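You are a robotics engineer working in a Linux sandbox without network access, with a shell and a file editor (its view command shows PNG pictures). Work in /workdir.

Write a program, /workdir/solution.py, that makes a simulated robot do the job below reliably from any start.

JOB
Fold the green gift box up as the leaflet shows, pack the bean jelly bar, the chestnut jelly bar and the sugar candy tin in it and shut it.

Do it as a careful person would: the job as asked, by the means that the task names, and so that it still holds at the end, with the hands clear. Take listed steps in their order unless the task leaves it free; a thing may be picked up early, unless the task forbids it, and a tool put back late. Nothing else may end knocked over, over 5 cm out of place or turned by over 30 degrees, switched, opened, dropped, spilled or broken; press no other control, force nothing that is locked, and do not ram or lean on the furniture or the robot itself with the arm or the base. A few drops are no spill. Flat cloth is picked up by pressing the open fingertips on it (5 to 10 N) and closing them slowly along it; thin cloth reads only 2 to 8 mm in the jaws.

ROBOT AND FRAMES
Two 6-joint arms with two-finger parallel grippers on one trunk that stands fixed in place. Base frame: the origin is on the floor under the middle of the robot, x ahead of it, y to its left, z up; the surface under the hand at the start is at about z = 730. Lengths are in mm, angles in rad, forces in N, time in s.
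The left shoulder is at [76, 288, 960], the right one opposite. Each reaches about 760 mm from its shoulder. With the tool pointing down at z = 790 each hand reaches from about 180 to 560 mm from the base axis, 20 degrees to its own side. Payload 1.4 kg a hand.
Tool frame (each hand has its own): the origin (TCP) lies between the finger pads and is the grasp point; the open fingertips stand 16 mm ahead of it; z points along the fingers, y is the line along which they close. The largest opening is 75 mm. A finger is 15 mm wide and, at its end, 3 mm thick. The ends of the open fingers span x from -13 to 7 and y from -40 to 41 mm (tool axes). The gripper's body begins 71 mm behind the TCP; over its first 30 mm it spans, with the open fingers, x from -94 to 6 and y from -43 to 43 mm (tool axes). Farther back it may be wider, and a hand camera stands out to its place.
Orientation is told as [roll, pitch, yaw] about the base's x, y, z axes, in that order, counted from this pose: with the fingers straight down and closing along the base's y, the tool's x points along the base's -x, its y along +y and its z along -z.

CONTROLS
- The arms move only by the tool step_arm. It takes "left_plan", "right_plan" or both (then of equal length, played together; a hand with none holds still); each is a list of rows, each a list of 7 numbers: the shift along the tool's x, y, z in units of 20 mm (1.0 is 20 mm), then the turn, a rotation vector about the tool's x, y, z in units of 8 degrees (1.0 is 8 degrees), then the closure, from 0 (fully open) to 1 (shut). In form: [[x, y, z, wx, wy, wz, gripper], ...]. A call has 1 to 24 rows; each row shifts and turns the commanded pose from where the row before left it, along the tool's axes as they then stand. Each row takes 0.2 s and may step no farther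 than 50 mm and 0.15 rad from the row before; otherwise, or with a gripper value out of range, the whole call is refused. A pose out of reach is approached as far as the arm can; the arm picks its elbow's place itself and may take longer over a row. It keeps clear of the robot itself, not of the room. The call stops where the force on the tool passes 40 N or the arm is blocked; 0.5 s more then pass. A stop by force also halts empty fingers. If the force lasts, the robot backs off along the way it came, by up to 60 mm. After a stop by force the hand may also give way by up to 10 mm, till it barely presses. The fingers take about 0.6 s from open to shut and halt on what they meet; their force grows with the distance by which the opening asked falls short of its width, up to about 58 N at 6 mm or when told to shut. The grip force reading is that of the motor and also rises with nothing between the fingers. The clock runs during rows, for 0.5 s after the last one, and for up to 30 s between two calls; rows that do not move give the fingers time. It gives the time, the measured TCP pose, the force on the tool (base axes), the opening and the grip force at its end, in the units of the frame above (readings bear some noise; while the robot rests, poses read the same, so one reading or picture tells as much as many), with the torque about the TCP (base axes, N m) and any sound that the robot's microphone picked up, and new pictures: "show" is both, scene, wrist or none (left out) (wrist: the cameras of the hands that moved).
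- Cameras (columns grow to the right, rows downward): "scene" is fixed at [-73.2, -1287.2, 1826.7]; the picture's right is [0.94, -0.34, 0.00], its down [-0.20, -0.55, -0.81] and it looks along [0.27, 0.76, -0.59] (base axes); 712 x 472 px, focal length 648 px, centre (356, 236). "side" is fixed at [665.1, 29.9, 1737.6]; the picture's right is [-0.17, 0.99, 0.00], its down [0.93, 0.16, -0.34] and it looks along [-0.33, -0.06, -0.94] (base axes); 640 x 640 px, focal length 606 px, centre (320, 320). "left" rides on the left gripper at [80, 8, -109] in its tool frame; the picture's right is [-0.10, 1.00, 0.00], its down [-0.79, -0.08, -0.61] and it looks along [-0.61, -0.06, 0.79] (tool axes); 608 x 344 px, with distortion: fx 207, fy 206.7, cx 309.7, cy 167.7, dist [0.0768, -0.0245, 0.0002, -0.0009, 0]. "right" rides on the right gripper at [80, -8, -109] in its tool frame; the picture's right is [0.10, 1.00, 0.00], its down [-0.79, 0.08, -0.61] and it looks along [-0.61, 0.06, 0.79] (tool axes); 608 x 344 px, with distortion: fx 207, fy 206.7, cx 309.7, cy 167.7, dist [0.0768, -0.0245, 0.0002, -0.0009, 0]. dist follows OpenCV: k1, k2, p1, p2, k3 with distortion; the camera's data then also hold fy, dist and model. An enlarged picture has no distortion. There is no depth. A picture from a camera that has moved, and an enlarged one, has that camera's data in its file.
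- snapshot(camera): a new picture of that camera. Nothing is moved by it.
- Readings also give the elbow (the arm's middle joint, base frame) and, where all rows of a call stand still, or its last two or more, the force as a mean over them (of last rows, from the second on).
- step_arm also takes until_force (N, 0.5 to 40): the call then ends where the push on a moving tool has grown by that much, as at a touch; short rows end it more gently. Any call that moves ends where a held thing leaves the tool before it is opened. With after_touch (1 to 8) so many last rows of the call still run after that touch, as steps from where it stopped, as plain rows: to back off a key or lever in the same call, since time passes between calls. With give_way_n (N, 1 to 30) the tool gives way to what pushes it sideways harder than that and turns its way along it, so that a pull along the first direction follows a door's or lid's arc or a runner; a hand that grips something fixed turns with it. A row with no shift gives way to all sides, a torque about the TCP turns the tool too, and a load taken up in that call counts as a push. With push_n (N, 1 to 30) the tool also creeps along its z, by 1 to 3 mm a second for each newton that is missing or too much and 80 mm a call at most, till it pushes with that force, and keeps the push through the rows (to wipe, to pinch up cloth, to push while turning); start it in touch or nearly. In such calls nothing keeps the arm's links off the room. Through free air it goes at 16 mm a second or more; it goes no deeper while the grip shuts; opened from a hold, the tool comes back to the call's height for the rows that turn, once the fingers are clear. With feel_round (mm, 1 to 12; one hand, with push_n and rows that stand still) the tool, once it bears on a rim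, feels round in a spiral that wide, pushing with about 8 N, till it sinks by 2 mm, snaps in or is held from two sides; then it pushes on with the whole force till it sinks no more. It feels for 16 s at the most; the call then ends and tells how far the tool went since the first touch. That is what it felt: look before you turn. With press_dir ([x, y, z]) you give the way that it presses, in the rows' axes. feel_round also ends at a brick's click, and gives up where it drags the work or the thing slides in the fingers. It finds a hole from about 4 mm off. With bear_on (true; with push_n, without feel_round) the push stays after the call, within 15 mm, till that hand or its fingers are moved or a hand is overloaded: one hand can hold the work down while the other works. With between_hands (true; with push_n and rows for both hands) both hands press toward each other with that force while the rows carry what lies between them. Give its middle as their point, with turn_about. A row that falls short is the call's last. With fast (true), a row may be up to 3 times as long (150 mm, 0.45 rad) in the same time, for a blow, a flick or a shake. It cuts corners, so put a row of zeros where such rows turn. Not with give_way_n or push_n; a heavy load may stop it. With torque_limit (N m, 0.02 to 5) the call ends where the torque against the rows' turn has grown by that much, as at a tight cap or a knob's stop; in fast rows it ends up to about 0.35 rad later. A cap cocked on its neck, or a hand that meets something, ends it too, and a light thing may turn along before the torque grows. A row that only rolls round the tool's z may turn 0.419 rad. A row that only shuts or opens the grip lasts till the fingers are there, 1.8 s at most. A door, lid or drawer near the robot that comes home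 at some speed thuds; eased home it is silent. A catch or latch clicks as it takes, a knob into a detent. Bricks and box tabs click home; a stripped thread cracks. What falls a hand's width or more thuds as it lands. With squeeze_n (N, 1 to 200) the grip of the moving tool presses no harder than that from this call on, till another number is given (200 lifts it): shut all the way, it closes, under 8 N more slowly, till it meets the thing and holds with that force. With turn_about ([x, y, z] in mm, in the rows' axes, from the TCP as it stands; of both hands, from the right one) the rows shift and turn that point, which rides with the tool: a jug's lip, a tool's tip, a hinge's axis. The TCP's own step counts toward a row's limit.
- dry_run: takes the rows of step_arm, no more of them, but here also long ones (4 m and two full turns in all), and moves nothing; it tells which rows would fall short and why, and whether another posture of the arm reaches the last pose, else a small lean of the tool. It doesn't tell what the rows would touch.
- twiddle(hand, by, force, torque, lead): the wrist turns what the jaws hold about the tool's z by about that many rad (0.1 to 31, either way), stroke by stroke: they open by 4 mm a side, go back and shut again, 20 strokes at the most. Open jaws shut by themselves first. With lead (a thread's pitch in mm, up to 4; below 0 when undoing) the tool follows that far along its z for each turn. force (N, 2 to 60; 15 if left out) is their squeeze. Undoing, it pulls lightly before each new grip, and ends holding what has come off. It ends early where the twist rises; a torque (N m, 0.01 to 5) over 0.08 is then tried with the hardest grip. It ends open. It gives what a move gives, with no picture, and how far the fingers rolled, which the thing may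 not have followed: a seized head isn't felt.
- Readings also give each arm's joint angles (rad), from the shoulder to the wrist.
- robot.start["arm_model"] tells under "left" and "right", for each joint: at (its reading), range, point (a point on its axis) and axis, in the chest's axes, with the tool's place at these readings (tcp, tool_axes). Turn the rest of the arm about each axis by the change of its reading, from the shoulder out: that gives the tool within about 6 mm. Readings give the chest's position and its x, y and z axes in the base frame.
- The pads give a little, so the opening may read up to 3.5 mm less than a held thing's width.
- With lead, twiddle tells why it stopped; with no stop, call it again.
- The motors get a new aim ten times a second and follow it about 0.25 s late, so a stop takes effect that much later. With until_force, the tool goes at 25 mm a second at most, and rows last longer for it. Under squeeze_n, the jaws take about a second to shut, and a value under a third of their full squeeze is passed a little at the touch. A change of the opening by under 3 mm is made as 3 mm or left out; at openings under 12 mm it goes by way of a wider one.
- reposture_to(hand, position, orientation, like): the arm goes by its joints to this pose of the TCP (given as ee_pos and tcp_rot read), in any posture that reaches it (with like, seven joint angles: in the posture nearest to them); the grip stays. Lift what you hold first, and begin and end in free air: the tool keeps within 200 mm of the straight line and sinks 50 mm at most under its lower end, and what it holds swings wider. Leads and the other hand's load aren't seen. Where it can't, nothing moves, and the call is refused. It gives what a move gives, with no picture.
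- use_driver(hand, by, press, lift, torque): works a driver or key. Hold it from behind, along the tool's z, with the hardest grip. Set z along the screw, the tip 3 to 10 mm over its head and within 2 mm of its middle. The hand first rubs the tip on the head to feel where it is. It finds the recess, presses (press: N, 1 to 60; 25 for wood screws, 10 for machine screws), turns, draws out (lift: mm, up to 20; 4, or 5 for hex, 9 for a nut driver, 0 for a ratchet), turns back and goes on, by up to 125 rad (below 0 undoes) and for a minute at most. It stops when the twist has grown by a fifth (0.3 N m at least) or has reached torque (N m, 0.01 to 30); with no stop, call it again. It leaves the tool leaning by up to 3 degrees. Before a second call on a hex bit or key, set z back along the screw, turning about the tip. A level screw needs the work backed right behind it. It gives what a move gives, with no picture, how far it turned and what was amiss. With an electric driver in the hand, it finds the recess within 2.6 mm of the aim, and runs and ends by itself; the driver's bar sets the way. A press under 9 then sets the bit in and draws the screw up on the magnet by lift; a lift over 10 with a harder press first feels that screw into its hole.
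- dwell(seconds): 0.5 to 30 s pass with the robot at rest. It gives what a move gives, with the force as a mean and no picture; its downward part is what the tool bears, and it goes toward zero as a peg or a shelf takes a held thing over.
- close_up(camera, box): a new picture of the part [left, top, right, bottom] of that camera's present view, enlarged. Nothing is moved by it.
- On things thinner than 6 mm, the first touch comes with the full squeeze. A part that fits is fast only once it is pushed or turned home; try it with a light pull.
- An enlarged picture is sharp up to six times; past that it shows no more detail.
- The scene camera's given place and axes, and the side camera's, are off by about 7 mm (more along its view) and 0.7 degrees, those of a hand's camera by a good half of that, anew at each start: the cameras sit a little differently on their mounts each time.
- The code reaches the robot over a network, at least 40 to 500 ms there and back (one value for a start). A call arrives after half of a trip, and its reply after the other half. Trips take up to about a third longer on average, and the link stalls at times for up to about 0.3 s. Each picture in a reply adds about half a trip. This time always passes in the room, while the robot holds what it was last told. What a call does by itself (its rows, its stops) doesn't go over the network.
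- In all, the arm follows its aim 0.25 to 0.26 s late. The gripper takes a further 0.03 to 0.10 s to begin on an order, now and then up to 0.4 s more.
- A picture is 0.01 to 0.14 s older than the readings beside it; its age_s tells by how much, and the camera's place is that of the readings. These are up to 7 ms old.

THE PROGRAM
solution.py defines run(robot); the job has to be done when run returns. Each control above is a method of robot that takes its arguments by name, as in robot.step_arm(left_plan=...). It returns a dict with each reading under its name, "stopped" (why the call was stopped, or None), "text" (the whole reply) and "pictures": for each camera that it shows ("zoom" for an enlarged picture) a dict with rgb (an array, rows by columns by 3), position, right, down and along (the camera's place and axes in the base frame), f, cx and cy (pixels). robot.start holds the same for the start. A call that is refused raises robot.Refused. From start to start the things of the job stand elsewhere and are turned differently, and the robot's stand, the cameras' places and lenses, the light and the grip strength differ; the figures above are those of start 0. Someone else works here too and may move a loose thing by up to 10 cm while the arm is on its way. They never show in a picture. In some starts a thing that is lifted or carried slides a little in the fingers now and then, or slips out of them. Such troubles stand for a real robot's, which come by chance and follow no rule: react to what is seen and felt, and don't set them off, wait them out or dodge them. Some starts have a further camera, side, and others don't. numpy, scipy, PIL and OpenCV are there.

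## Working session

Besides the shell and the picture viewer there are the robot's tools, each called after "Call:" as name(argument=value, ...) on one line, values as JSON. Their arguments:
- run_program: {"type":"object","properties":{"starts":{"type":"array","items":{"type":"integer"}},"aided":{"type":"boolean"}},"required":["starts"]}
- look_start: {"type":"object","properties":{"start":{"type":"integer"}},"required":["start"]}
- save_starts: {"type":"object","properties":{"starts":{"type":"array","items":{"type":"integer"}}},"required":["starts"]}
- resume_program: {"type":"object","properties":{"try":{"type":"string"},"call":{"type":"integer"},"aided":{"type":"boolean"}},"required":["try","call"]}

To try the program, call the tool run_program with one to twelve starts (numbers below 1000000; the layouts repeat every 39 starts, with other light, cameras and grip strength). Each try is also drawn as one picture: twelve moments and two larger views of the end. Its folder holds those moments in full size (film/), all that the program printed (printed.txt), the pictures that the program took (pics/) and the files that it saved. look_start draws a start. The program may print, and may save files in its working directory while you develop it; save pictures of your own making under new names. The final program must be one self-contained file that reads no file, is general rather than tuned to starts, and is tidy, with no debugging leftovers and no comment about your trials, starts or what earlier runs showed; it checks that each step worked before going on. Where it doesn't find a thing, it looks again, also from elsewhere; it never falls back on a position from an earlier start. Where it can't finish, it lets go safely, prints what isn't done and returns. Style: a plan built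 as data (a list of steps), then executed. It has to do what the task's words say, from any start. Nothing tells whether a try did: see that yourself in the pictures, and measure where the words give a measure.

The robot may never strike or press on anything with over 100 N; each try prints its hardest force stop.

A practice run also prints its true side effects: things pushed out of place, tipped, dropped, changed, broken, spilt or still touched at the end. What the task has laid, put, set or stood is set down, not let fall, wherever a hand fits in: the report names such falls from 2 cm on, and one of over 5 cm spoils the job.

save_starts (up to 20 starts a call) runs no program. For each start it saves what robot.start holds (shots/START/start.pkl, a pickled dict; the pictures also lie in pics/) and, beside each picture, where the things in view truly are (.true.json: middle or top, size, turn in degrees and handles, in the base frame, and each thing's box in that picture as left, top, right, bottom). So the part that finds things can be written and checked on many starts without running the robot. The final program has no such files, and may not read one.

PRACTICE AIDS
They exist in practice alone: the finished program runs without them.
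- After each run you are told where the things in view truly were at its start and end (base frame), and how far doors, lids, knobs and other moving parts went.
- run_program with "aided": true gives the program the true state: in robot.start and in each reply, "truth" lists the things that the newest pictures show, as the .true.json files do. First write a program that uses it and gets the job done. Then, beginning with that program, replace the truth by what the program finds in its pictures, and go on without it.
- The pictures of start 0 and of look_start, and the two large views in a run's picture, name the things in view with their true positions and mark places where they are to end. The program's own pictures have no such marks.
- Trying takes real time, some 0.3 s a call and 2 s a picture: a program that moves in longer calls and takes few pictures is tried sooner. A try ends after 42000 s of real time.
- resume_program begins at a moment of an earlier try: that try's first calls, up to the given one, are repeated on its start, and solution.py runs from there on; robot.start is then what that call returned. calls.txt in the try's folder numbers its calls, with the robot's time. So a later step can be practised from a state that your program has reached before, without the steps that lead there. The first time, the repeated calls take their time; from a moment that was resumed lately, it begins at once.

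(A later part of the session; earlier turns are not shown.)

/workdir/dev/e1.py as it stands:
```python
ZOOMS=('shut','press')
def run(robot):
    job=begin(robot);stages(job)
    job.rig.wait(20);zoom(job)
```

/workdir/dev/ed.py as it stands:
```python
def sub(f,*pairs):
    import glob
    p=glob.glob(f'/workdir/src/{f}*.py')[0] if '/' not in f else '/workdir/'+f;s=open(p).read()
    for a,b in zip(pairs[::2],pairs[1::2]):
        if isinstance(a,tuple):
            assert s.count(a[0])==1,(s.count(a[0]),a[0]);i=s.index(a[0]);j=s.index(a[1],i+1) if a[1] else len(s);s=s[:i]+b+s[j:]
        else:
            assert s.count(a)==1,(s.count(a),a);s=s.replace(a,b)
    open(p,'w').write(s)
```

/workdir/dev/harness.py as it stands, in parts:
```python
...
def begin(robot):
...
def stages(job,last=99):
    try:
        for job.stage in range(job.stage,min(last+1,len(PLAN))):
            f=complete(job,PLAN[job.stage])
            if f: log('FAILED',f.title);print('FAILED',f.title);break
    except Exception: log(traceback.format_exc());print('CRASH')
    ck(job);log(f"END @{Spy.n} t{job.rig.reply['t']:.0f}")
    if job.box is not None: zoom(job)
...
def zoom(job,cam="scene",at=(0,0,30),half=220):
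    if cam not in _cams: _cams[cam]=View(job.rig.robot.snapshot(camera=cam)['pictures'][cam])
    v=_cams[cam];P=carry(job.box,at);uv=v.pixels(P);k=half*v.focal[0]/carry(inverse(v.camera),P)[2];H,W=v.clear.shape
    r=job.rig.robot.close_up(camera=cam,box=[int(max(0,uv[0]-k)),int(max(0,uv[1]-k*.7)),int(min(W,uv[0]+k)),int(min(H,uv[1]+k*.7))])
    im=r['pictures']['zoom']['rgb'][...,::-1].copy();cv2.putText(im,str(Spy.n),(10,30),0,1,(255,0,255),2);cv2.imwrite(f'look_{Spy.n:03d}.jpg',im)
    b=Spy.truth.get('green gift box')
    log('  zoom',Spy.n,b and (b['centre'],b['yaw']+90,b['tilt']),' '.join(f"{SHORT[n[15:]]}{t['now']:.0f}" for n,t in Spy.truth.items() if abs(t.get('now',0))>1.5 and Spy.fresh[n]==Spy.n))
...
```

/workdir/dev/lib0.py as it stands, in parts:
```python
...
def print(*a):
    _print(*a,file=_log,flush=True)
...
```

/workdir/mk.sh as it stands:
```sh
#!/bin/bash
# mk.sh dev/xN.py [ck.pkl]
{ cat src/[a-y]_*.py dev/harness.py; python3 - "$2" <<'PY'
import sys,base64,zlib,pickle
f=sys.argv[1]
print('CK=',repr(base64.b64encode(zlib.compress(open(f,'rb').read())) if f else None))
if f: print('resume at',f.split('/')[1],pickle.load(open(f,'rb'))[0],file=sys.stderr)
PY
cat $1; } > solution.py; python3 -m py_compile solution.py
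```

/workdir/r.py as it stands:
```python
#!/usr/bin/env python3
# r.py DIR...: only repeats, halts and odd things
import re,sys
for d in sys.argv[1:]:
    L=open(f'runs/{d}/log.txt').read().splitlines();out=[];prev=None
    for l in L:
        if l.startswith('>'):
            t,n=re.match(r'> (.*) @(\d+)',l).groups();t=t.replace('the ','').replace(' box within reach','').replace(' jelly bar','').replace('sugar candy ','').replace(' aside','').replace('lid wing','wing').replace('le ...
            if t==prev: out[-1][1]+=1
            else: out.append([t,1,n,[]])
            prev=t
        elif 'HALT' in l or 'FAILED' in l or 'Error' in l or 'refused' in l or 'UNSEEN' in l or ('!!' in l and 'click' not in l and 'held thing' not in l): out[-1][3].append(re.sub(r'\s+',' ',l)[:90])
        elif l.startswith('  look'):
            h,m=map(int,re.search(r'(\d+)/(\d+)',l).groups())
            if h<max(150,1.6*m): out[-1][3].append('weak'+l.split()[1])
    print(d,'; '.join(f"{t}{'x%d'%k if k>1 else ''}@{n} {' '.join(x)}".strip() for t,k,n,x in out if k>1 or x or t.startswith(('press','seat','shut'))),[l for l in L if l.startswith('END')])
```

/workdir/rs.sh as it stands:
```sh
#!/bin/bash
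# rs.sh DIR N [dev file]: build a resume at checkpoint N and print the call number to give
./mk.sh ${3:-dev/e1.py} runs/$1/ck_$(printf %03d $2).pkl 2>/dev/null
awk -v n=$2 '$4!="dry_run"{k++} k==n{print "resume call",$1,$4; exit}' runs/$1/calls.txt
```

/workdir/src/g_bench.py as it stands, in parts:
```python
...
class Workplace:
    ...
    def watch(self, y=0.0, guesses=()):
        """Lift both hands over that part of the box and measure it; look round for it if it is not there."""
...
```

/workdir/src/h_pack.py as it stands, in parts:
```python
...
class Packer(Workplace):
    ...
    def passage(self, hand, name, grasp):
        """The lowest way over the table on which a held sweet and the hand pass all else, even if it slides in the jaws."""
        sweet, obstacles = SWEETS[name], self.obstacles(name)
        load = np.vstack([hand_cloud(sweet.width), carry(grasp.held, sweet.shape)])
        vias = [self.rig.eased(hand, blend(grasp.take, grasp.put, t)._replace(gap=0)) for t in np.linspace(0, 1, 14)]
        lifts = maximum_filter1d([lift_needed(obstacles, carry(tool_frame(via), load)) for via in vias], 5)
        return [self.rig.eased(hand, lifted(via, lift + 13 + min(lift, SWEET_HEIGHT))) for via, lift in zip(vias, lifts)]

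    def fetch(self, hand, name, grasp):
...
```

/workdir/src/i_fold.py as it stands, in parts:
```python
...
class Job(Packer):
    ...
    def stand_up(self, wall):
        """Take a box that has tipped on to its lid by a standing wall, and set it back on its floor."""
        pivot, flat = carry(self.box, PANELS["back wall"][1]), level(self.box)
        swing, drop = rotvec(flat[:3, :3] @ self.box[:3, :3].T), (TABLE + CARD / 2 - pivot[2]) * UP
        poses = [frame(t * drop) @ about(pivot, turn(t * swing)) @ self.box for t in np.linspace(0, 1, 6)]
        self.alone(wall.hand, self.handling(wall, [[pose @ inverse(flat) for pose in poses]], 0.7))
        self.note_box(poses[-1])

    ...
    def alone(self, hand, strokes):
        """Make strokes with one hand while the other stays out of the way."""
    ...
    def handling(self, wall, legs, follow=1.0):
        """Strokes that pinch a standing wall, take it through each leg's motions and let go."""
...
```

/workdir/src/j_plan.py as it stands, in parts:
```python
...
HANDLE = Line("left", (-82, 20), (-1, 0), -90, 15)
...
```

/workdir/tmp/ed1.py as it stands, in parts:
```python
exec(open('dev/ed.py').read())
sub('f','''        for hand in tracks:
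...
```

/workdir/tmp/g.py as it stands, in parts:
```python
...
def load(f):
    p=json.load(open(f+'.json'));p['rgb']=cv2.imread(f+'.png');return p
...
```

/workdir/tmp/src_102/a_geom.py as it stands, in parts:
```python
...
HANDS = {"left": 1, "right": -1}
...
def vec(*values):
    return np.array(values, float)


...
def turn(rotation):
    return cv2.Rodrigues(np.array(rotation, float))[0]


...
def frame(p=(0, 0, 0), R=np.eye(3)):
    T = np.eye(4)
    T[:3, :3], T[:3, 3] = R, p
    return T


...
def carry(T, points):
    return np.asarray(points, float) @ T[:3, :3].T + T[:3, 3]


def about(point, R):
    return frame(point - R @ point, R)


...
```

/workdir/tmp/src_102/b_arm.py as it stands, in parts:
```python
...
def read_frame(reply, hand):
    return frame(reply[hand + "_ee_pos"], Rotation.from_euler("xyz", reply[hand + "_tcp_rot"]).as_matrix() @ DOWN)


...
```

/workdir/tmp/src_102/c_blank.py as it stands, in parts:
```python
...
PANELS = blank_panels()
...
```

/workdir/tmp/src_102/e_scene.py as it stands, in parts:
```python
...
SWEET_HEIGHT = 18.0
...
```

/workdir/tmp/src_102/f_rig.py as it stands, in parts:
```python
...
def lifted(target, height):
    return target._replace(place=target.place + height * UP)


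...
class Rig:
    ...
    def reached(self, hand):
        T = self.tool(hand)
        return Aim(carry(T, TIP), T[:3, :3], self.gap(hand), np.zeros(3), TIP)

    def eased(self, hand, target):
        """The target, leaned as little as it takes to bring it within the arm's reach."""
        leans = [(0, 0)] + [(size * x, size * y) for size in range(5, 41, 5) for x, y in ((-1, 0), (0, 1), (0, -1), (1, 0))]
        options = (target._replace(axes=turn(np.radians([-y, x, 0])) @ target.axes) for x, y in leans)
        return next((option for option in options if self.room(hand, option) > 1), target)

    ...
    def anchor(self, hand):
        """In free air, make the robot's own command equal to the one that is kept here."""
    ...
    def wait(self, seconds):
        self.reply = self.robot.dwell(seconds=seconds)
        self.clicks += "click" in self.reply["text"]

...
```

```bash
cd /workdir && cat > dev/e10.py <<'E'
ZOOMS=('stand',)
def run(robot):
    job=begin(robot);rig=job.rig;rig.wait(0.5)
    for h,a in rig.arms.items(): a.command=read_frame(rig.reply,h);a.adrift=True;rig.anchor(h)
    rig.aims={h:rig.reached(h) for h in HANDS}
    job.watch()
    name='back wall'
    pivot, axis = carry(job.box, PANELS[name][1]), -job.box[:3, :3] @ np.radians(PANELS[name][2])
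    top=job.folds['back wall']+job.folds['lid']
    shift=job.box[:3,:3]@vec(80,10,0)
    job.alone('left',job.handling(HANDLE,[[frame(t*shift) for t in np.linspace(0,1,4)],[frame(shift)@about(pivot,turn(t*axis)) for t in np.linspace(0,top,6)]],0.7))
    job.watch();zoom(job)
    log('tipped?',job.box[2,2],job.in_sight)
    stages(job)
    job.rig.wait(20);zoom(job)
E
./rs.sh 097_start132 387 dev/e10.py; python3 - <<'E'
import pickle
print(pickle.load(open('/workdir/runs/097_start132/ck_387.pkl','rb'))[2]['stage'])
E
```

```text
resume call 470 snapshot
9
```

Call:
resume_program(try="097_start132", call=470, aided=true)

```text
start 132: the program ran to its end; ended at 1323 s after 135 calls; force stops 0; side effects: none; picture: runs/108_start132/film.png
truly, at the start (base frame, mm): green gift box middle [358.0, 36.0, 731.0], turned -58.0 degrees; bean jelly bar middle [359.0, 378.0, 739.0], turned -32.0 degrees; green gift box inside top [359.0, 37.0, 733.0], turned -58.0 degrees; chestnut jelly bar middle [521.0, 300.0, 739.0], turned -160.0 degrees; sugar candy tin middle [410.0, -163.0, 739.0], turned 145.0 degrees; green gift box wall top middle [270.0, -19.0, 731.0], turned to -0.0 degrees (shut 90.0, open 0.0); green gift box front wall middle [291.0, -7.0, 731.0], turned to -0.0 degrees (shut 90.0, open 0.0); green gift box inner wall middle [251.0, -32.0, 731.0], turned to 0.0 degrees (shut 90.0, open 0.0); green gift box left front ear middle [235.0, 79.0, 731.0], turned to -0.0 degrees (shut 90.0, open 0.0); green gift box right front ear middle [344.0, -94.0, 731.0], turned to -0.0 degrees (shut 90.0, open 0.0); green gift box left side middle [303.0, 122.0, 731.0], turned to 0.0 degrees (shut 90.0, open 0.0); green gift box right side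 middle [413.0, -50.0, 731.0], turned to 0.0 degrees (shut 90.0, open 0.0); green gift box back wall middle [425.0, 79.0, 731.0], turned to -0.0 degrees (shut 90.0, open 0.0); green gift box left back ear middle [370.0, 164.0, 731.0], turned to 0.0 degrees (shut 90.0, open 0.0); green gift box right back ear middle [479.0, -8.0, 731.0], turned to 0.0 degrees (shut 90.0, open 0.0); green gift box lid middle [488.0, 119.0, 731.0], turned to -0.0 degrees (shut 90.0, open 0.0)
truly, at the end (base frame, mm): green gift box middle [406.0, 93.0, 731.0], turned 167.0 degrees; bean jelly bar middle [427.0, 63.0, 742.0], turned -13.0 degrees; green gift box inside top [405.0, 92.0, 733.0], turned 167.0 degrees; chestnut jelly bar middle [438.0, 103.0, 742.0], turned 167.0 degrees; sugar candy tin middle [366.0, 97.0, 742.0], turned 104.0 degrees; green gift box wall top middle [419.0, 148.0, 772.0], turned to 92.8 degrees (shut 90.0, open 0.0); green gift box lid middle [404.0, 86.0, 772.0], turned to 93.2 degrees (shut 90.0, open 0.0); green gift box lid flap middle [417.0, 140.0, 756.0], turned to 86.1 degrees (shut 90.0, open 0.0); green gift box right front ear middle [364.0, 160.0, 752.0], turned to 89.5 degrees (shut 90.0, open 0.0); green gift box front wall middle [419.0, 151.0, 752.0], turned to 89.3 degrees (shut 90.0, open 0.0); green gift box inner wall middle [418.0, 144.0, 752.0], turned to 86.2 degrees (shut 90.0, open 0.0); green gift box left back ear middle [450.0, 26.0, 752.0], turned to 89.3 degrees (shut 90.0, open 0.0); green gift box back wall middle [392.0, 35.0, 752.0], turned to 86.9 degrees (shut 90.0, open 0.0); green gift box right lid wing middle [331.0, 106.0, 758.0], turned to 95.2 degrees (shut 90.0, open 0.0); green gift box right side middle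 [326.0, 112.0, 752.0], turned to 89.7 degrees (shut 90.0, open 0.0); green gift box left front ear middle [473.0, 135.0, 752.0], turned to 89.5 degrees (shut 90.0, open 0.0)
truly, parts that move: green gift box wall top turns from 90 (shut) to 0 (open) degrees: -0 at the start, -0 to 96.8 on the way, 92.8 at the end; green gift box front wall turns from 90 (shut) to 0 (open) degrees: -0 at the start, -0 to 90.6 on the way, 89.3 at the end; green gift box inner wall turns from 90 (shut) to 0 (open) degrees: 0 at the start, 0 to 109.5 on the way, 86.2 at the end; green gift box left front ear turns from 90 (shut) to 0 (open) degrees: -0 at the start, -18.5 to 148.3 on the way, 89.5 at the end; green gift box right front ear turns from 90 (shut) to 0 (open) degrees: -0 at the start, -21.1 to 146.1 on the way, 89.5 at the end; green gift box left side turns from 90 (shut) to 0 (open) degrees: 0 at the start, 0 to 142.5 on the way, 89.6 at the end; green gift box right side turns from 90 (shut) to 0 (open) degrees: 0 at the start, 0 to 143.4 on the way, 89.7 at the end; green gift box back wall turns from 90 (shut) to 0 (open) degrees: -0 at the start, -1.1 to 90.6 on the way, 86.9 at the end
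```

```bash
cd /workdir && d=$(ls -d runs/* | tail -1); echo $d; grep -v "^      \." $d/log.txt | cut -c1-220 | head -60
```

```text
runs/108_start132
  look 393 618/109 [421. 114.] -102 d[12. -1.]0 t0 FW90 WT90(93) IW90(86) BW33(39) LID9(1) FLAP58(61) LS90 LFE90 LBE89 LW98 RS90 RFE90 RBE88 RW96
  look 406 540/112 [411.  23.] -101 d[12. -0.]-0 t0 FW91 WT90(93) IW90(86) BW33(36) LID4(-0) FLAP60 LS90 LFE90 LBE90 LW98 RS90 RFE90 RBE89 RW96
  zoom 408 ([399.0, 23.0, 731.0], 259.0, 0) FLAP61 LW99 WT93 RW96 RFE90 IW86 FW89 LBE90 BW36 LS89
tipped? 0.9999996667604817 True
> lay the box within reach @408 t1048
  look 419 573/216 [418.  92.] -103 d[13. -0.]0 t0 FW89 WT90(93) IW90(86) BW33(36) LID4(-0) FLAP60 LS90 LFE90 LBE90 LW99 RS90 RFE90 RBE89 RW95
> pack the bean jelly bar @419 t1078
  sweet 423 bean  [373. 379.] 148 bench [-108.  269.] (array([14.,  1.]), 0, 0, 739.0)
  look 429 246/65 [417.  89.] -103 d[12. -3.]-0 t0 FW89 WT90(93) IW90(86) BW33(36) LID4(-0) FLAP58 LS90 LFE90 LBE90 LW98 RS90 RFE90 RBE89 RW95
  sweet 434 bean  [440.  60.] 167 bench [ 29. -23.] (array([13., -2.]), 0, 0, 742.0)
  look 437 553/126 [417.  92.] -103 d[12. -0.]0 t0 FW90 WT90(93) IW90(86) BW33(36) LID4(-0) FLAP61 LS90 LFE90 LBE89 LW98 RS90 RFE90 RBE89 RW95
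> pack the chestnut jelly bar @437 t1119
  sweet 441 chest [500. 372.] 0 bench [ 18. 292.] (array([12.,  0.]), 0, 0, 739.0)
  look 447 292/63 [417.  90.] -103 d[12. -2.]-0 t0 FW89 WT90(93) IW90(86) BW33(36) LID4 FLAP57 LS90 LFE90 LBE89 LW99 RS90 RFE90 RBE89 RW95
  sweet 452 chest [450. 100.] 167 bench [29. 18.] (array([12., -2.]), 0, 0, 742.0)
  look 455 550/127 [417.  92.] -103 d[12. -0.]0 t0 FW90 WT90(93) IW90(86) BW33(36) LID4(-0) FLAP61 LS90 LFE90 LBE89 LW98 RS90 RFE90 RBE89 RW95
> pack the sugar candy tin @455 t1159
  sweet 459 sugar [300. 310.] 44 bench [-163.  186.] (array([14.,  1.]), -87, 0, 739.0)
  look 464 492/60 [417.  89.] -103 d[12. -3.]-0 t0 FW89 WT90(93) IW90(86) BW33(36) LID4 FLAP58 LS91 LFE90 LBE89 LW117 RS89 RFE90 RBE89 RW95
  sweet 469 sugar [380.  93.] 23 bench [-37.  -5.] (array([14., -3.]), -81, 0, 742.0)
  look 472 542/131 [417.  91.] -103 d[12. -1.]0 t0 FW89 WT90(93) IW90(86) BW33(36) LID4(-0) FLAP61 LS91 LFE90 LBE89 LW98 RS90 RFE90 RBE89 RW95
> shut the box @472 t1197
  look 490 388/67 [418.  93.] -103 d[12. -0.]-0 t0 FW92(89) WT90(93) IW90(86) BW89 LID94(91) FLAP68(88) LS91 LFE90 LBE89 LW98 RS91 RFE90 RBE89 RW95
> press the lid home @490 t1258
  look 498 349/73 [418.  93.] -103 d[12.  0.]-0 t0 FW91 WT90(93) IW90(86) BW88 LID92 FLAP69(86) LS91 LFE90 LBE89 LW98 RS90 RFE90 RBE89 RW95
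END @498 t1299
  zoom 499 ([406.0, 93.0, 731.0], 257.0, 0) FLAP86 LID93 WT93 RW95 RFE90 IW86 FW89 RS90 LBE89 BW87 LFE90
  zoom 501 ([406.0, 93.0, 731.0], 257.0, 0) FLAP86 LID93 WT93 RW95 RFE90 IW86 FW89 RS90 LBE89 BW87 LFE90
```

```bash
cd /workdir && ./mk.sh dev/e1.py
```

```text
(no output)
```

Call:
run_program(starts=[33,72], aided=true)

```text
start 33: the program ran to its end; ended at 1295 s after 584 calls; force stops 0; side effects: none; picture: runs/109_start33/film.png
truly, at the start (base frame, mm): green gift box middle [436.0, -94.0, 731.0], turned -75.0 degrees; bean jelly bar middle [337.0, 227.0, 739.0], turned 60.0 degrees; green gift box inside top [438.0, -94.0, 733.0], turned -75.0 degrees; chestnut jelly bar middle [509.0, 180.0, 739.0], turned 23.0 degrees; sugar candy tin middle [288.0, -254.0, 739.0], turned 101.0 degrees; green gift box left side middle [411.0, 5.0, 731.0], turned to 0.0 degrees (shut 90.0, open 0.0); green gift box left front ear middle [332.0, -16.0, 731.0], turned to -0.0 degrees (shut 90.0, open 0.0); green gift box left back ear middle [487.0, 24.0, 731.0], turned to 0.0 degrees (shut 90.0, open 0.0); green gift box inner wall middle [313.0, -126.0, 731.0], turned to 0.0 degrees (shut 90.0, open 0.0); green gift box wall top middle [336.0, -120.0, 731.0], turned to -0.0 degrees (shut 90.0, open 0.0); green gift box front wall middle [359.0, -114.0, 731.0], turned to -0.0 degrees (shut 90.0, open 0.0); green gift box right front ear middle [383.0, -213.0, 731.0], turned to -0.0 degrees (shut 90.0, open 0.0); green gift box left lid wing middle [565.0, 34.0, 731.0], turned to 0.0 degrees (shut 90.0, open 0.0); green gift box right side middle [462.0, -193.0, 731.0], turned to 0.0 degrees (shut 90.0, open 0.0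); green gift box back wall middle [514.0, -74.0, 731.0], turned to -0.0 degrees (shut 90.0, open 0.0); green gift box lid middle [586.0, -55.0, 731.0], turned to -0.0 degrees (shut 90.0, open 0.0)
truly, at the end (base frame, mm): green gift box middle [420.0, 94.0, 731.0], turned 167.0 degrees; bean jelly bar middle [442.0, 63.0, 742.0], turned -12.0 degrees; green gift box inside top [420.0, 93.0, 733.0], turned 167.0 degrees; sugar candy tin middle [380.0, 98.0, 742.0], turned 78.0 degrees; green gift box wall top middle [433.0, 149.0, 772.0], turned to 94.7 degrees (shut 90.0, open 0.0); green gift box lid middle [419.0, 88.0, 772.0], turned to 93.2 degrees (shut 90.0, open 0.0); green gift box lid flap middle [431.0, 141.0, 756.0], turned to 86.1 degrees (shut 90.0, open 0.0); green gift box right front ear middle [378.0, 161.0, 752.0], turned to 89.5 degrees (shut 90.0, open 0.0); green gift box front wall middle [434.0, 152.0, 752.0], turned to 89.3 degrees (shut 90.0, open 0.0); green gift box inner wall middle [432.0, 145.0, 752.0], turned to 84.2 degrees (shut 90.0, open 0.0); green gift box left back ear middle [465.0, 27.0, 752.0], turned to 89.3 degrees (shut 90.0, open 0.0); green gift box right lid wing middle [345.0, 107.0, 757.0], turned to 92.8 degrees (shut 90.0, open 0.0); green gift box back wall middle [407.0, 36.0, 752.0], turned to 86.9 degrees (shut 90.0, open 0.0); green gift box right side middle [341.0, 113.0, 752.0], turned to 89.7 degrees (shut 90.0, open 0.0); green gift box left front ear middle [487.0, 137.0, 752.0], turned to 89.5 degrees (shut 90.0, open 0.0); green gift box left lid wing middle [494.0, 73.0, 757.0], turned to 90.3 degrees (shut 90.0, open 0.0)
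truly, parts that move: green gift box left side turns from 90 (shut) to 0 (open) degrees: 0 at the start, 0 to 142.6 on the way, 89.7 at the end; green gift box left front ear turns from 90 (shut) to 0 (open) degrees: -0 at the start, -18.9 to 151 on the way, 89.5 at the end; green gift box left back ear turns from 90 (shut) to 0 (open) degrees: 0 at the start, -18.9 to 155 on the way, 89.3 at the end; green gift box inner wall turns from 90 (shut) to 0 (open) degrees: 0 at the start, 0 to 107.4 on the way, 84.2 at the end; green gift box wall top turns from 90 (shut) to 0 (open) degrees: -0 at the start, -0 to 97 on the way, 94.7 at the end; green gift box front wall turns from 90 (shut) to 0 (open) degrees: -0 at the start, -0 to 89.9 on the way, 89.3 at the end; green gift box right front ear turns from 90 (shut) to 0 (open) degrees: -0 at the start, -25.7 to 146.2 on the way, 89.5 at the end; green gift box left lid wing turns from 90 (shut) to 0 (open) degrees: 0 at the start, -0.1 to 152.2 on the way, 90.3 at the end

start 72: the program ran to its end; ended at 1298 s after 579 calls; force stops 0; side effects: none; picture: runs/109_start72/film.png
truly, at the start (base frame, mm): green gift box middle [436.0, -94.0, 731.0], turned -75.0 degrees; bean jelly bar middle [337.0, 227.0, 739.0], turned 60.0 degrees; green gift box inside top [438.0, -94.0, 733.0], turned -75.0 degrees; chestnut jelly bar middle [509.0, 180.0, 739.0], turned 23.0 degrees; sugar candy tin middle [288.0, -254.0, 739.0], turned 101.0 degrees; green gift box right front ear middle [383.0, -214.0, 731.0], turned to -0.0 degrees (shut 90.0, open 0.0); green gift box wall top middle [336.0, -121.0, 731.0], turned to -0.0 degrees (shut 90.0, open 0.0); green gift box inner wall middle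 [313.0, -126.0, 731.0], turned to 0.0 degrees (shut 90.0, open 0.0); green gift box front wall middle [359.0, -115.0, 731.0], turned to -0.0 degrees (shut 90.0, open 0.0); green gift box right side middle [462.0, -193.0, 731.0], turned to 0.0 degrees (shut 90.0, open 0.0); green gift box left front ear middle [332.0, -16.0, 731.0], turned to -0.0 degrees (shut 90.0, open 0.0); green gift box left side middle [411.0, 4.0, 731.0], turned to 0.0 degrees (shut 90.0, open 0.0); green gift box right back ear middle [539.0, -173.0, 731.0], turned to 0.0 degrees (shut 90.0, open 0.0); green gift box back wall middle [514.0, -74.0, 731.0], turned to -0.0 degrees (shut 90.0, open 0.0); green gift box left back ear middle [487.0, 24.0, 731.0], turned to 0.0 degrees (shut 90.0, open 0.0); green gift box right lid wing middle [611.0, -144.0, 731.0], turned to 0.0 degrees (shut 90.0, open 0.0)
truly, at the end (base frame, mm): green gift box middle [418.0, 96.0, 731.0], turned 167.0 degrees; bean jelly bar middle [440.0, 68.0, 742.0], turned -13.0 degrees; green gift box inside top [418.0, 94.0, 733.0], turned 167.0 degrees; sugar candy tin middle [381.0, 100.0, 742.0], turned 113.0 degrees; green gift box wall top middle [430.0, 151.0, 773.0], turned to 84.3 degrees (shut 90.0, open 0.0); green gift box lid middle [417.0, 89.0, 773.0], turned to 92.8 degrees (shut 90.0, open 0.0); green gift box lid flap middle [429.0, 143.0, 757.0], turned to 86.5 degrees (shut 90.0, open 0.0); green gift box right front ear middle [376.0, 163.0, 752.0], turned to 89.5 degrees (shut 90.0, open 0.0); green gift box inner wall middle [430.0, 147.0, 753.0], turned to 94.7 degrees (shut 90.0, open 0.0); green gift box front wall middle [431.0, 154.0, 752.0], turned to 89.3 degrees (shut 90.0, open 0.0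); green gift box left back ear middle [463.0, 29.0, 752.0], turned to 89.3 degrees (shut 90.0, open 0.0); green gift box right lid wing middle [343.0, 108.0, 758.0], turned to 95.6 degrees (shut 90.0, open 0.0); green gift box back wall middle [405.0, 37.0, 752.0], turned to 86.9 degrees (shut 90.0, open 0.0); green gift box right side middle [338.0, 114.0, 752.0], turned to 89.6 degrees (shut 90.0, open 0.0); green gift box left front ear middle [485.0, 138.0, 752.0], turned to 89.5 degrees (shut 90.0, open 0.0); green gift box left lid wing middle [491.0, 75.0, 758.0], turned to 95.9 degrees (shut 90.0, open 0.0)
truly, parts that move: green gift box right front ear turns from 90 (shut) to 0 (open) degrees: -0 at the start, -25.6 to 151.2 on the way, 89.5 at the end; green gift box wall top turns from 90 (shut) to 0 (open) degrees: -0 at the start, -0 to 97.1 on the way, 84.3 at the end; green gift box inner wall turns from 90 (shut) to 0 (open) degrees: 0 at the start, 0 to 109.3 on the way, 94.7 at the end; green gift box front wall turns from 90 (shut) to 0 (open) degrees: -0 at the start, -0 to 90.6 on the way, 89.3 at the end; green gift box right side turns from 90 (shut) to 0 (open) degrees: 0 at the start, -0.1 to 145.1 on the way, 89.6 at the end; green gift box left front ear turns from 90 (shut) to 0 (open) degrees: -0 at the start, -13.8 to 149.8 on the way, 89.5 at the end; green gift box left side turns from 90 (shut) to 0 (open) degrees: 0 at the start, 0 to 140.9 on the way, 89 at the end; green gift box right back ear turns from 90 (shut) to 0 (open) degrees: 0 at the start, -25.6 to 157.3 on the way, 89.3 at the end
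```

```bash
cd /workdir && ./r.py 109_start33 109_start72; awk '/^> pack the bean/{p=1} /^> shut/{p=0} p' runs/109_start33/log.txt | cut -c1-170 | head -50; python3 - <<'E'
import glob,gzip,pickle
for d in ('109_start33','109_start72'):
  for f in sorted(glob.glob(f'/workdir/runs/{d}/v_*.pkl'))[-14:]:
    t=pickle.load(gzip.open(f))[2]
    print(d,f[-9:],[(k[:5],v['foot_top_z'],v['tilt']) for k,v in t.items() if ('bar' in k or 'tin' in k) and v['centre'][2]>745])
E
```

```text
109_start33 set tinx2@47; layx4@71; shut box@444; press lid home@476 ['END @486 t1270']
109_start72 set tinx2@47; layx4@71; fold Rwingx2@310; shut box@440; press lid home@470 ['END @480 t1270']
> pack the bean jelly bar @392 t1044
      . 395 l at [-195. -170.   64.] aim [-194. -169.   65.] f[0. 0. 0.] F[-0.  0.  0.] g74
  sweet 396 bean  [298. 320.] -1 bench [-167.  193.] (array([-1., -0.]), -1, 0, 739.0)
      . 397 l at [-194. -171.    4.] aim [-193. -170.    4.] f[0. 0. 0.] F[1. 0. 1.] g54
      . 398 l at [-194. -172.    3.] aim [-193. -170.    4.] f[0. 0. 0.] F[ 0. -0.  0.] g30
      . 400 l at [23. 23. 29.] aim [23. 24. 28.] f[0. 0. 0.] F[-1. -3. -0.] g30
  look 402 308/46 [417.  91.] -103 d[-3. -3.]0 t0 FW86(89) WT90(95) IW90(84) BW39 FLAP61 LS90 LFE90 LBE99(91) LW90 RS90 RFE90 RBE95(92) RW96
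      . 403 l at [22. 23. 29.] aim [23. 24. 29.] f[0. 0. 0.] F[-1. -1. -1.] g30
      . 404 l at [22. 24.  9.] aim [23. 24.  8.] f[ 0.  0. -1.] F[-0.  1.  2.] g30
      . 405 l at [22. 23. 10.] aim [23. 24.  8.] f[0. 0. 0.] F[-0. -1. -0.] g37
      . 406 l at [23. 23. 80.] aim [23. 24. 80.] f[0. 0. 0.] F[1. 0. 0.] g73
  sweet 407 bean  [440.  62.] 167 bench [ 29. -23.] (array([-2., -2.]), 0, 0, 742.0)
  look 410 632/128 [418.  94.] -103 d[-2.  0.]0 t0 FW88 WT90(95) IW90(84) BW39 FLAP60 LS90 LFE90 LBE89 LW91 RS90 RFE90 RBE92 RW94
> pack the chestnut jelly bar @410 t1086
      . 413 l at [-267.  -23.   65.] aim [-266.  -22.   65.] f[0. 0. 0.] F[1. 1. 0.] g73
  sweet 414 chest [457. 361.] 0 bench [-21. 268.] (array([-3.,  2.]), 0, 0, 739.0)
      . 415 l at [-269.  -25.    5.] aim [-268.  -23.    4.] f[0. 0. 0.] F[ 1. -3.  1.] g54
      . 416 l at [-269.  -26.    3.] aim [-268.  -23.    4.] f[0. 0. 0.] F[ 0. -1.  1.] g30
      . 417 l at [-18.  22.  78.] aim [-16.  24.  79.] f[0. 0. 0.] F[-1. -4. -1.] g30
  look 419 411/61 [417.  91.] -103 d[-3. -3.]0 t0 FW88 WT90(95) IW90(84) BW39 FLAP60 LS90 LFE90 LBE89 LW91 RS90 RFE90 RBE93 RW97
      . 420 l at [-18.  23.  78.] aim [-16.  24.  79.] f[0. 0. 0.] F[-0. -3. -0.] g30
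      . 421 l at [-17.  23.   7.] aim [-16.  24.   8.] f[ 0.  0. -1.] F[-1.  2.  3.] g30
      . 422 l at [-17.  22.   9.] aim [-16.  24.   8.] f[0. 0. 0.] F[ 0. -1. -1.] g37
      . 423 l at [-17.  23.  82.] aim [-16.  24.  80.] f[0. 0. 0.] F[-0. -1. -0.] g73
  sweet 424 chest [449. 102.] 167 bench [29. 17.] (array([-3., -0.]), 0, 0, 742.0)
  look 427 639/128 [418.  95.] -103 d[-2.  1.]0 t0 FW89 WT90(95) IW90(84) BW39 FLAP61 LS90 LFE90 LBE88 LW91 RS90 RFE90 RBE92 RW94
> pack the sugar candy tin @427 t1124
      . 430 l at [-223.  -91.   66.] aim [-222.  -89.   65.] f[0. 0. 0.] F[ 0. -0.  1.] g73
  sweet 431 sugar [383. 330.] 29 bench [-86. 222.] (array([-2.,  1.]), -61, 0, 739.0)
      . 432 l at [-223.  -91.    5.] aim [-221.  -89.    4.] f[0. 0. 0.] F[ 1. -1.  0.] g73
      . 433 l at [-222.  -92.    4.] aim [-221.  -89.    4.] f[0. 0. 0.] F[1. 0. 0.] g46
      . 434 l at [  2. -45.  79.] aim [  4. -43.  79.] f[0. 0. 0.] F[-0. -1. -0.] g46
  look 436 601/60 [418.  91.] -103 d[-2. -3.]0 t0 FW87 WT90(95) IW90(84) BW39 FLAP60 LS90 LFE90 LBE88 LW91 RS90 RFE90 RBE94 RW93
      . 437 l at [  2. -44.  80.] aim [  4. -43.  79.] f[0. 0. 0.] F[-2. -2.  1.] g46
      . 438 l at [  3. -45.   8.] aim [  4. -43.   8.] f[ 0. -0. -1.] F[0. 1. 3.] g46
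      . 439 l at [  4. -44.  10.] aim [  4. -43.   8.] f[0. 0. 0.] F[-1. -1. -0.] g63
      . 440 l at [  4. -43.  82.] aim [  4. -43.  80.] f[0. 0. 0.] F[ 1.  2. -1.] g75
  sweet 441 sugar [380.  96.] 41 bench [-38.  -3.] (array([ 0., -2.]), -37, 0, 742.0)
  look 444 630/136 [418.  94.] -103 d[-2.  0.]0 t0 FW88 WT90(95) IW90(84) BW39 FLAP61 LS90 LFE90 LBE88 LW90 RS90 RFE90 RBE92 RW94
109_start33 v_314.pkl []
109_start33 v_332.pkl []
109_start33 v_348.pkl []
109_start33 v_362.pkl []
109_start33 v_378.pkl []
109_start33 v_392.pkl []
109_start33 v_402.pkl [('bean ', [752.0, 772.0], 1)]
109_start33 v_410.pkl []
109_start33 v_419.pkl [('chest', [804.0, 823.0], 1)]
109_start33 v_427.pkl []
109_start33 v_436.pkl [('sugar', [804.0, 822.0], 0)]
109_start33 v_444.pkl []
109_start33 v_476.pkl []
109_start33 v_486.pkl []
109_start72 v_310.pkl []
109_start72 v_326.pkl []
109_start72 v_342.pkl []
109_start72 v_356.pkl []
109_start72 v_371.pkl []
109_start72 v_388.pkl []
109_start72 v_398.pkl [('bean ', [753.0, 772.0], 1)]
109_start72 v_406.pkl []
109_start72 v_415.pkl [('chest', [805.0, 823.0], 0)]
109_start72 v_423.pkl []
109_start72 v_432.pkl [('sugar', [803.0, 822.0], 1)]
109_start72 v_440.pkl []
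109_start72 v_470.pkl []
109_start72 v_480.pkl []
```

```bash
cd /workdir && python3 - <<'E'
exec(open('dev/ed.py').read())
sub('h','''        return [self.rig.eased(hand, lifted(via, lift + 13 + min(lift, SWEET_HEIGHT))) for via, lift in zip(vias, lifts)]
''','''        heights = [*(lifts + 13 + np.minimum(lifts, SWEET_HEIGHT)), lifts[-1] + 5]
        return [self.rig.eased(hand, lifted(via, height)) for via, height in zip(vias + vias[-1:], heights)]
''')
E
cat > dev/e11.py <<'E'
ZOOMS=('stand',)
def run(robot):
    job=begin(robot);rig=job.rig;rig.wait(0.5)
    for h,a in rig.arms.items(): a.command=read_frame(rig.reply,h);a.adrift=True;rig.anchor(h)
    rig.aims={h:rig.reached(h) for h in HANDS}
    job.watch();zoom(job)
    log('tipped?',job.box[2,2],job.in_sight)
    stages(job)
    job.rig.wait(20);zoom(job)
E
./rs.sh 109_start33 392 dev/e11.py
```

```text
resume call 473 snapshot
```

Call:
resume_program(try="104_start33", call=521, aided=true)

```text
start 33: the program ran to its end; ended at 1321 s after 83 calls; force stops 0; side effects: none; picture: runs/110_start33/film.png
truly, at the start (base frame, mm): green gift box middle [436.0, -94.0, 731.0], turned -75.0 degrees; bean jelly bar middle [337.0, 227.0, 739.0], turned 60.0 degrees; green gift box inside top [438.0, -94.0, 733.0], turned -75.0 degrees; chestnut jelly bar middle [509.0, 180.0, 739.0], turned 23.0 degrees; sugar candy tin middle [288.0, -254.0, 739.0], turned 101.0 degrees; green gift box left side middle [411.0, 5.0, 731.0], turned to 0.0 degrees (shut 90.0, open 0.0); green gift box left front ear middle [332.0, -16.0, 731.0], turned to -0.0 degrees (shut 90.0, open 0.0); green gift box left back ear middle [487.0, 24.0, 731.0], turned to 0.0 degrees (shut 90.0, open 0.0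); green gift box inner wall middle [313.0, -126.0, 731.0], turned to 0.0 degrees (shut 90.0, open 0.0); green gift box wall top middle [336.0, -120.0, 731.0], turned to -0.0 degrees (shut 90.0, open 0.0); green gift box front wall middle [359.0, -114.0, 731.0], turned to -0.0 degrees (shut 90.0, open 0.0); green gift box right front ear middle [383.0, -213.0, 731.0], turned to -0.0 degrees (shut 90.0, open 0.0); green gift box left lid wing middle [565.0, 34.0, 731.0], turned to 0.0 degrees (shut 90.0, open 0.0); green gift box right side middle [462.0, -193.0, 731.0], turned to 0.0 degrees (shut 90.0, open 0.0); green gift box back wall middle [514.0, -74.0, 731.0], turned to -0.0 degrees (shut 90.0, open 0.0); green gift box lid middle [586.0, -55.0, 731.0], turned to -0.0 degrees (shut 90.0, open 0.0)
truly, at the end (base frame, mm): green gift box middle [449.0, -99.0, 765.0], turned 167.0 degrees; bean jelly bar middle [299.0, 319.0, 739.0], turned 0.0 degrees; green gift box inside top [449.0, -101.0, 766.0], turned 167.0 degrees; chestnut jelly bar middle [461.0, 359.0, 739.0], turned 0.0 degrees; sugar candy tin middle [377.0, 367.0, 739.0], turned 91.0 degrees; green gift box wall top middle [454.0, -77.0, 831.0], turned to 89.1 degrees (shut 90.0, open 0.0); green gift box inner wall middle [456.0, -69.0, 813.0], turned to 89.9 degrees (shut 90.0, open 0.0); green gift box front wall middle [457.0, -63.0, 817.0], turned to 89.3 degrees (shut 90.0, open 0.0); green gift box right side middle [367.0, -93.0, 782.0], turned to 89.8 degrees (shut 90.0, open 0.0); green gift box left side middle [527.0, -128.0, 782.0], turned to 89.1 degrees (shut 90.0, open 0.0); green gift box right back ear middle [380.0, -142.0, 750.0], turned to 90.8 degrees (shut 90.0, open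 0.0); green gift box left back ear middle [494.0, -167.0, 751.0], turned to 90.8 degrees (shut 90.0, open 0.0); green gift box back wall middle [434.0, -166.0, 732.0], turned to 35.3 degrees (shut 90.0, open 0.0); green gift box lid middle [418.0, -239.0, 732.0], turned to -0.2 degrees (shut 90.0, open 0.0); green gift box right lid wing middle [343.0, -225.0, 746.0], turned to 93.1 degrees (shut 90.0, open 0.0); green gift box left lid wing middle [492.0, -258.0, 746.0], turned to 92.0 degrees (shut 90.0, open 0.0)
truly, parts that move: green gift box left side turns from 90 (shut) to 0 (open) degrees: 0 at the start, 0 to 89.1 on the way, 89.1 at the end; green gift box left front ear turns from 90 (shut) to 0 (open) degrees: -0 at the start, -0 to -0 on the way, -0 at the end; green gift box left back ear turns from 90 (shut) to 0 (open) degrees: 0 at the start, 0 to 91 on the way, 90.8 at the end; green gift box inner wall turns from 90 (shut) to 0 (open) degrees: 0 at the start, 0 to 89.9 on the way, 89.9 at the end; green gift box wall top turns from 90 (shut) to 0 (open) degrees: -0 at the start, -0 to 89.2 on the way, 89.1 at the end; green gift box front wall turns from 90 (shut) to 0 (open) degrees: -0 at the start, -0 to 90.6 on the way, 89.3 at the end; green gift box right front ear turns from 90 (shut) to 0 (open) degrees: -0 at the start, -0 to 90.1 on the way, 89.5 at the end; green gift box left lid wing turns from 90 (shut) to 0 (open) degrees: 0 at the start, 0 to 92 on the way, 92 at the end
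FAILED stand the box up
```

```bash
cd /workdir && d=$(ls -d runs/* | tail -1); echo $d; awk '/^> pack/{p=1} !p || !/^      \./' $d/log.txt | cut -c1-200 | head -70
```

```text
runs/110_start33
  look 398 418/92 [448. -98.] -103 d[-1.  1.]0 t35 FW91 WT90 IW90 BW35 FLAP60 LS90 LFE90 LBE91 LW93 RS90 RFE90 RBE92 RW94
  sweet 398 sugar [374. 377.] 103 bench [-176.  447.] (array([-3., 10.]), 12, 0, 739.0)
  zoom 400 ([449.0, -99.0, 765.0], 257.0, 35) WT89 FW89 IW90 RS90 LS89 RBE91 LBE91 BW35 RW93 LW92
tipped? 0.8147137731122189 True
> stand the box up @400 t1175
      . 403 l at [-19. -83.  54.] aim [-20. -82.  55.] f[0. 0. 0.] F[-1. -3. -0.] g44
  zoom 404 ([449.0, -99.0, 765.0], 257.0, 35) WT89 FW89 IW90 RS90 LS89 RBE91 LBE91 BW35 RW93 FLAP61
   !! 405 left hand out of reach, approached as far as the arm can: row 5 (row 5: the arm would meet the other arm; short by 8.0 mm and 0.087 rad)
   !! 406 left hand out of reach, approached as far as the arm can: row 2 (row 2: the arm would meet the other arm; short by 5.0 mm and 0.052 rad)
   HALT 406 a pose was out of reach
      . 407 l at [-20. -81.  56.] aim [-20. -81.  40.] f[0. 0. 0.] F[ 1. -0.  1.] g54 | r at [ 67. -72. 236.] aim [ 66. -70. 237.] f[0. 0. 0.] F[1. 1. 0.] g72
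  zoom 408 ([449.0, -99.0, 765.0], 257.0, 35) WT89 FW89 IW90 RS90 LS89 RBE91 LBE91 BW35 RW93 FLAP61
  look 413 608/104 [447. -99.] -103 d[-2. -0.]0 t35 FW90 WT90 IW90 BW34 FLAP61 LS90 LFE90 LBE92 LW93 RS90 RFE90 RBE92 RW94
> stand the box up @413 t1205
      . 416 l at [-19. -83.  55.] aim [-20. -82.  55.] f[0. 0. 0.] F[-2. -3. -2.] g45
  zoom 417 ([449.0, -99.0, 765.0], 257.0, 35) WT89 FW89 IW90 RS90 LS89 RBE91 LBE91 BW35 RW93 FLAP61
   !! 418 left hand out of reach, approached as far as the arm can: row 5 (row 5: the arm would meet the other arm; short by 8.0 mm and 0.087 rad)
   !! 419 left hand out of reach, approached as far as the arm can: row 1 (row 1: the arm would meet the other arm; short by 4.0 mm and 0.035 rad)
   !! 420 left hand out of reach, approached as far as the arm can: row 2 (row 2: the arm would meet the other arm; short by 4.0 mm and 0.035 rad)
   HALT 420 a pose was out of reach
      . 421 l at [-19. -84.  56.] aim [-19. -83.  38.] f[0. 0. 0.] F[1. 2. 0.] g40 | r at [ 66. -71. 237.] aim [ 66. -69. 237.] f[0. 0. 0.] F[-0.  0. -0.] g72
  zoom 422 ([449.0, -99.0, 765.0], 257.0, 35) WT89 FW89 IW90 RS90 LS89 RBE91 LBE91 BW35 RW93 FLAP61
  look 427 619/85 [ 447. -100.] -103 d[-2. -1.]0 t35 FW89 WT90 IW90 BW35 FLAP61 LS90 LFE90 LBE92 LW92 RS90 RFE90 RBE92 RW94
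> stand the box up @427 t1235
      . 430 l at [-20. -83.  53.] aim [-20. -82.  55.] f[0. 0. 0.] F[-2. -2. -1.] g46
  zoom 431 ([449.0, -99.0, 765.0], 257.0, 35) WT89 FW89 IW90 RS90 LS89 RBE91 LBE91 BW35 RW93 FLAP61
   !! 432 left hand out of reach, approached as far as the arm can: row 5 (row 5: the arm would meet the other arm; short by 8.0 mm and 0.087 rad)
   !! 433 left hand out of reach, approached as far as the arm can: row 1 (row 1: the arm would meet the other arm; short by 3.0 mm and 0.035 rad)
   !! 434 left hand out of reach, approached as far as the arm can: row 2 (row 2: the arm would meet the other arm; short by 4.0 mm and 0.035 rad)
   HALT 434 a pose was out of reach
      . 435 l at [-22. -81.  58.] aim [-21. -81.  41.] f[0. 0. 0.] F[0. 2. 0.] g40 | r at [ 65. -68. 238.] aim [ 64. -68. 238.] f[0. 0. 0.] F[0. 1. 1.] g72
  zoom 436 ([449.0, -99.0, 765.0], 257.0, 35) WT89 FW89 IW90 RS90 LS89 RBE91 LBE91 BW35 RW93 FLAP61
  look 441 619/83 [447. -99.] -103 d[-2. -0.]0 t35 FW89 WT90 IW90 BW34 FLAP61 LS90 LFE90 LBE92 LW92 RS90 RFE90 RBE91 RW94
> stand the box up @441 t1265
      . 444 l at [-19. -83.  53.] aim [-20. -82.  55.] f[0. 0. 0.] F[-2. -2. -1.] g46
  zoom 445 ([449.0, -99.0, 765.0], 257.0, 35) WT89 FW89 IW90 RS90 LS89 RBE91 LBE91 BW35 RW93 FLAP61
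   !! 446 left hand out of reach, approached as far as the arm can: row 5 (row 5: the arm would meet the other arm; short by 9.0 mm and 0.087 rad)
   !! 447 left hand out of reach, approached as far as the arm can: row 1 (row 1: the arm would meet the other arm; short by 3.0 mm and 0.035 rad)
   !! 448 left hand out of reach, approached as far as the arm can: row 2 (row 2: the arm would meet the other arm; short by 3.0 mm and 0.035 rad)
   HALT 448 a pose was out of reach
      . 449 l at [-17. -84.  53.] aim [-19. -83.  37.] f[0. 0. 0.] F[2. 1. 1.] g40 | r at [ 68. -71. 240.] aim [ 67. -69. 238.] f[0. 0. 0.] F[-0.  1. -0.] g72
  zoom 450 ([449.0, -99.0, 765.0], 257.0, 35) WT89 FW89 IW90 RS90 LS89 RBE91 LBE91 BW35 RW93 FLAP61
  look 455 605/99 [447. -99.] -103 d[-2. -0.]0 t35 FW89 WT90 IW90 BW34 FLAP61 LS90 LFE90 LBE93 LW92 RS90 RFE90 RBE91 RW94
FAILED stand the box up
END @455 t1295
  zoom 456 ([449.0, -99.0, 765.0], 257.0, 35) WT89 FW89 IW90 RS90 LS89 RBE91 LBE91 BW35 RW93 LW92
  zoom 458 ([449.0, -99.0, 765.0], 257.0, 35) WT89 FW89 IW90 RS90 LS89 RBE91 LBE91 BW35 RW93 LW92
```

```bash
cd /workdir && python3 - <<'E'
exec(open('dev/ed.py').read())
sub('i','for pose in poses]], 0.7))','for pose in poses]], 0))')
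E
./rs.sh 109_start33 392 dev/e11.py
```

```text
resume call 473 snapshot
```

Call:
resume_program(try="104_start33", call=521, aided=true)

```text
start 33: the program ran to its end; ended at 1490 s after 138 calls; force stops 0; side effects: none; picture: runs/111_start33/film.png
truly, at the start (base frame, mm): green gift box middle [436.0, -94.0, 731.0], turned -75.0 degrees; bean jelly bar middle [337.0, 227.0, 739.0], turned 60.0 degrees; green gift box inside top [438.0, -94.0, 733.0], turned -75.0 degrees; chestnut jelly bar middle [509.0, 180.0, 739.0], turned 23.0 degrees; sugar candy tin middle [288.0, -254.0, 739.0], turned 101.0 degrees; green gift box left side middle [411.0, 5.0, 731.0], turned to 0.0 degrees (shut 90.0, open 0.0); green gift box left front ear middle [332.0, -16.0, 731.0], turned to -0.0 degrees (shut 90.0, open 0.0); green gift box left back ear middle [487.0, 24.0, 731.0], turned to 0.0 degrees (shut 90.0, open 0.0); green gift box inner wall middle [313.0, -126.0, 731.0], turned to 0.0 degrees (shut 90.0, open 0.0); green gift box wall top middle [336.0, -120.0, 731.0], turned to -0.0 degrees (shut 90.0, open 0.0); green gift box front wall middle [359.0, -114.0, 731.0], turned to -0.0 degrees (shut 90.0, open 0.0); green gift box right front ear middle [383.0, -213.0, 731.0], turned to -0.0 degrees (shut 90.0, open 0.0); green gift box left lid wing middle [565.0, 34.0, 731.0], turned to 0.0 degrees (shut 90.0, open 0.0); green gift box right side middle [462.0, -193.0, 731.0], turned to 0.0 degrees (shut 90.0, open 0.0); green gift box back wall middle [514.0, -74.0, 731.0], turned to -0.0 degrees (shut 90.0, open 0.0); green gift box lid middle [586.0, -55.0, 731.0], turned to -0.0 degrees (shut 90.0, open 0.0)
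truly, at the end (base frame, mm): green gift box middle [418.0, 92.0, 731.0], turned 167.0 degrees; bean jelly bar middle [440.0, 64.0, 742.0], turned -13.0 degrees; green gift box inside top [417.0, 91.0, 733.0], turned 167.0 degrees; chestnut jelly bar middle [448.0, 103.0, 742.0], turned -13.0 degrees; sugar candy tin middle [379.0, 97.0, 742.0], turned 93.0 degrees; green gift box wall top middle [430.0, 147.0, 773.0], turned to 89.1 degrees (shut 90.0, open 0.0); green gift box lid flap middle [428.0, 139.0, 756.0], turned to 86.2 degrees (shut 90.0, open 0.0); green gift box lid middle [416.0, 85.0, 772.0], turned to 93.1 degrees (shut 90.0, open 0.0); green gift box front wall middle [431.0, 150.0, 752.0], turned to 89.2 degrees (shut 90.0, open 0.0); green gift box inner wall middle [429.0, 143.0, 752.0], turned to 89.9 degrees (shut 90.0, open 0.0); green gift box left back ear middle [462.0, 24.0, 752.0], turned to 89.2 degrees (shut 90.0, open 0.0); green gift box back wall middle [404.0, 33.0, 752.0], turned to 86.9 degrees (shut 90.0, open 0.0); green gift box right lid wing middle [342.0, 105.0, 758.0], turned to 92.3 degrees (shut 90.0, open 0.0); green gift box right side middle [338.0, 110.0, 752.0], turned to 89.9 degrees (shut 90.0, open 0.0); green gift box left lid wing middle [491.0, 70.0, 758.0], turned to 91.3 degrees (shut 90.0, open 0.0); green gift box right back ear middle [348.0, 51.0, 752.0], turned to 89.3 degrees (shut 90.0, open 0.0)
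truly, parts that move: green gift box left side turns from 90 (shut) to 0 (open) degrees: 0 at the start, 0 to 89.1 on the way, 89 at the end; green gift box left front ear turns from 90 (shut) to 0 (open) degrees: -0 at the start, -0 to -0 on the way, -0 at the end; green gift box left back ear turns from 90 (shut) to 0 (open) degrees: 0 at the start, 0 to 90.8 on the way, 89.2 at the end; green gift box inner wall turns from 90 (shut) to 0 (open) degrees: 0 at the start, 0 to 89.9 on the way, 89.9 at the end; green gift box wall top turns from 90 (shut) to 0 (open) degrees: -0 at the start, -0 to 89.1 on the way, 89.1 at the end; green gift box front wall turns from 90 (shut) to 0 (open) degrees: -0 at the start, -0 to 90.6 on the way, 89.2 at the end; green gift box right front ear turns from 90 (shut) to 0 (open) degrees: -0 at the start, -0 to 90 on the way, 89.5 at the end; green gift box left lid wing turns from 90 (shut) to 0 (open) degrees: 0 at the start, 0 to 92 on the way, 91.3 at the end
```

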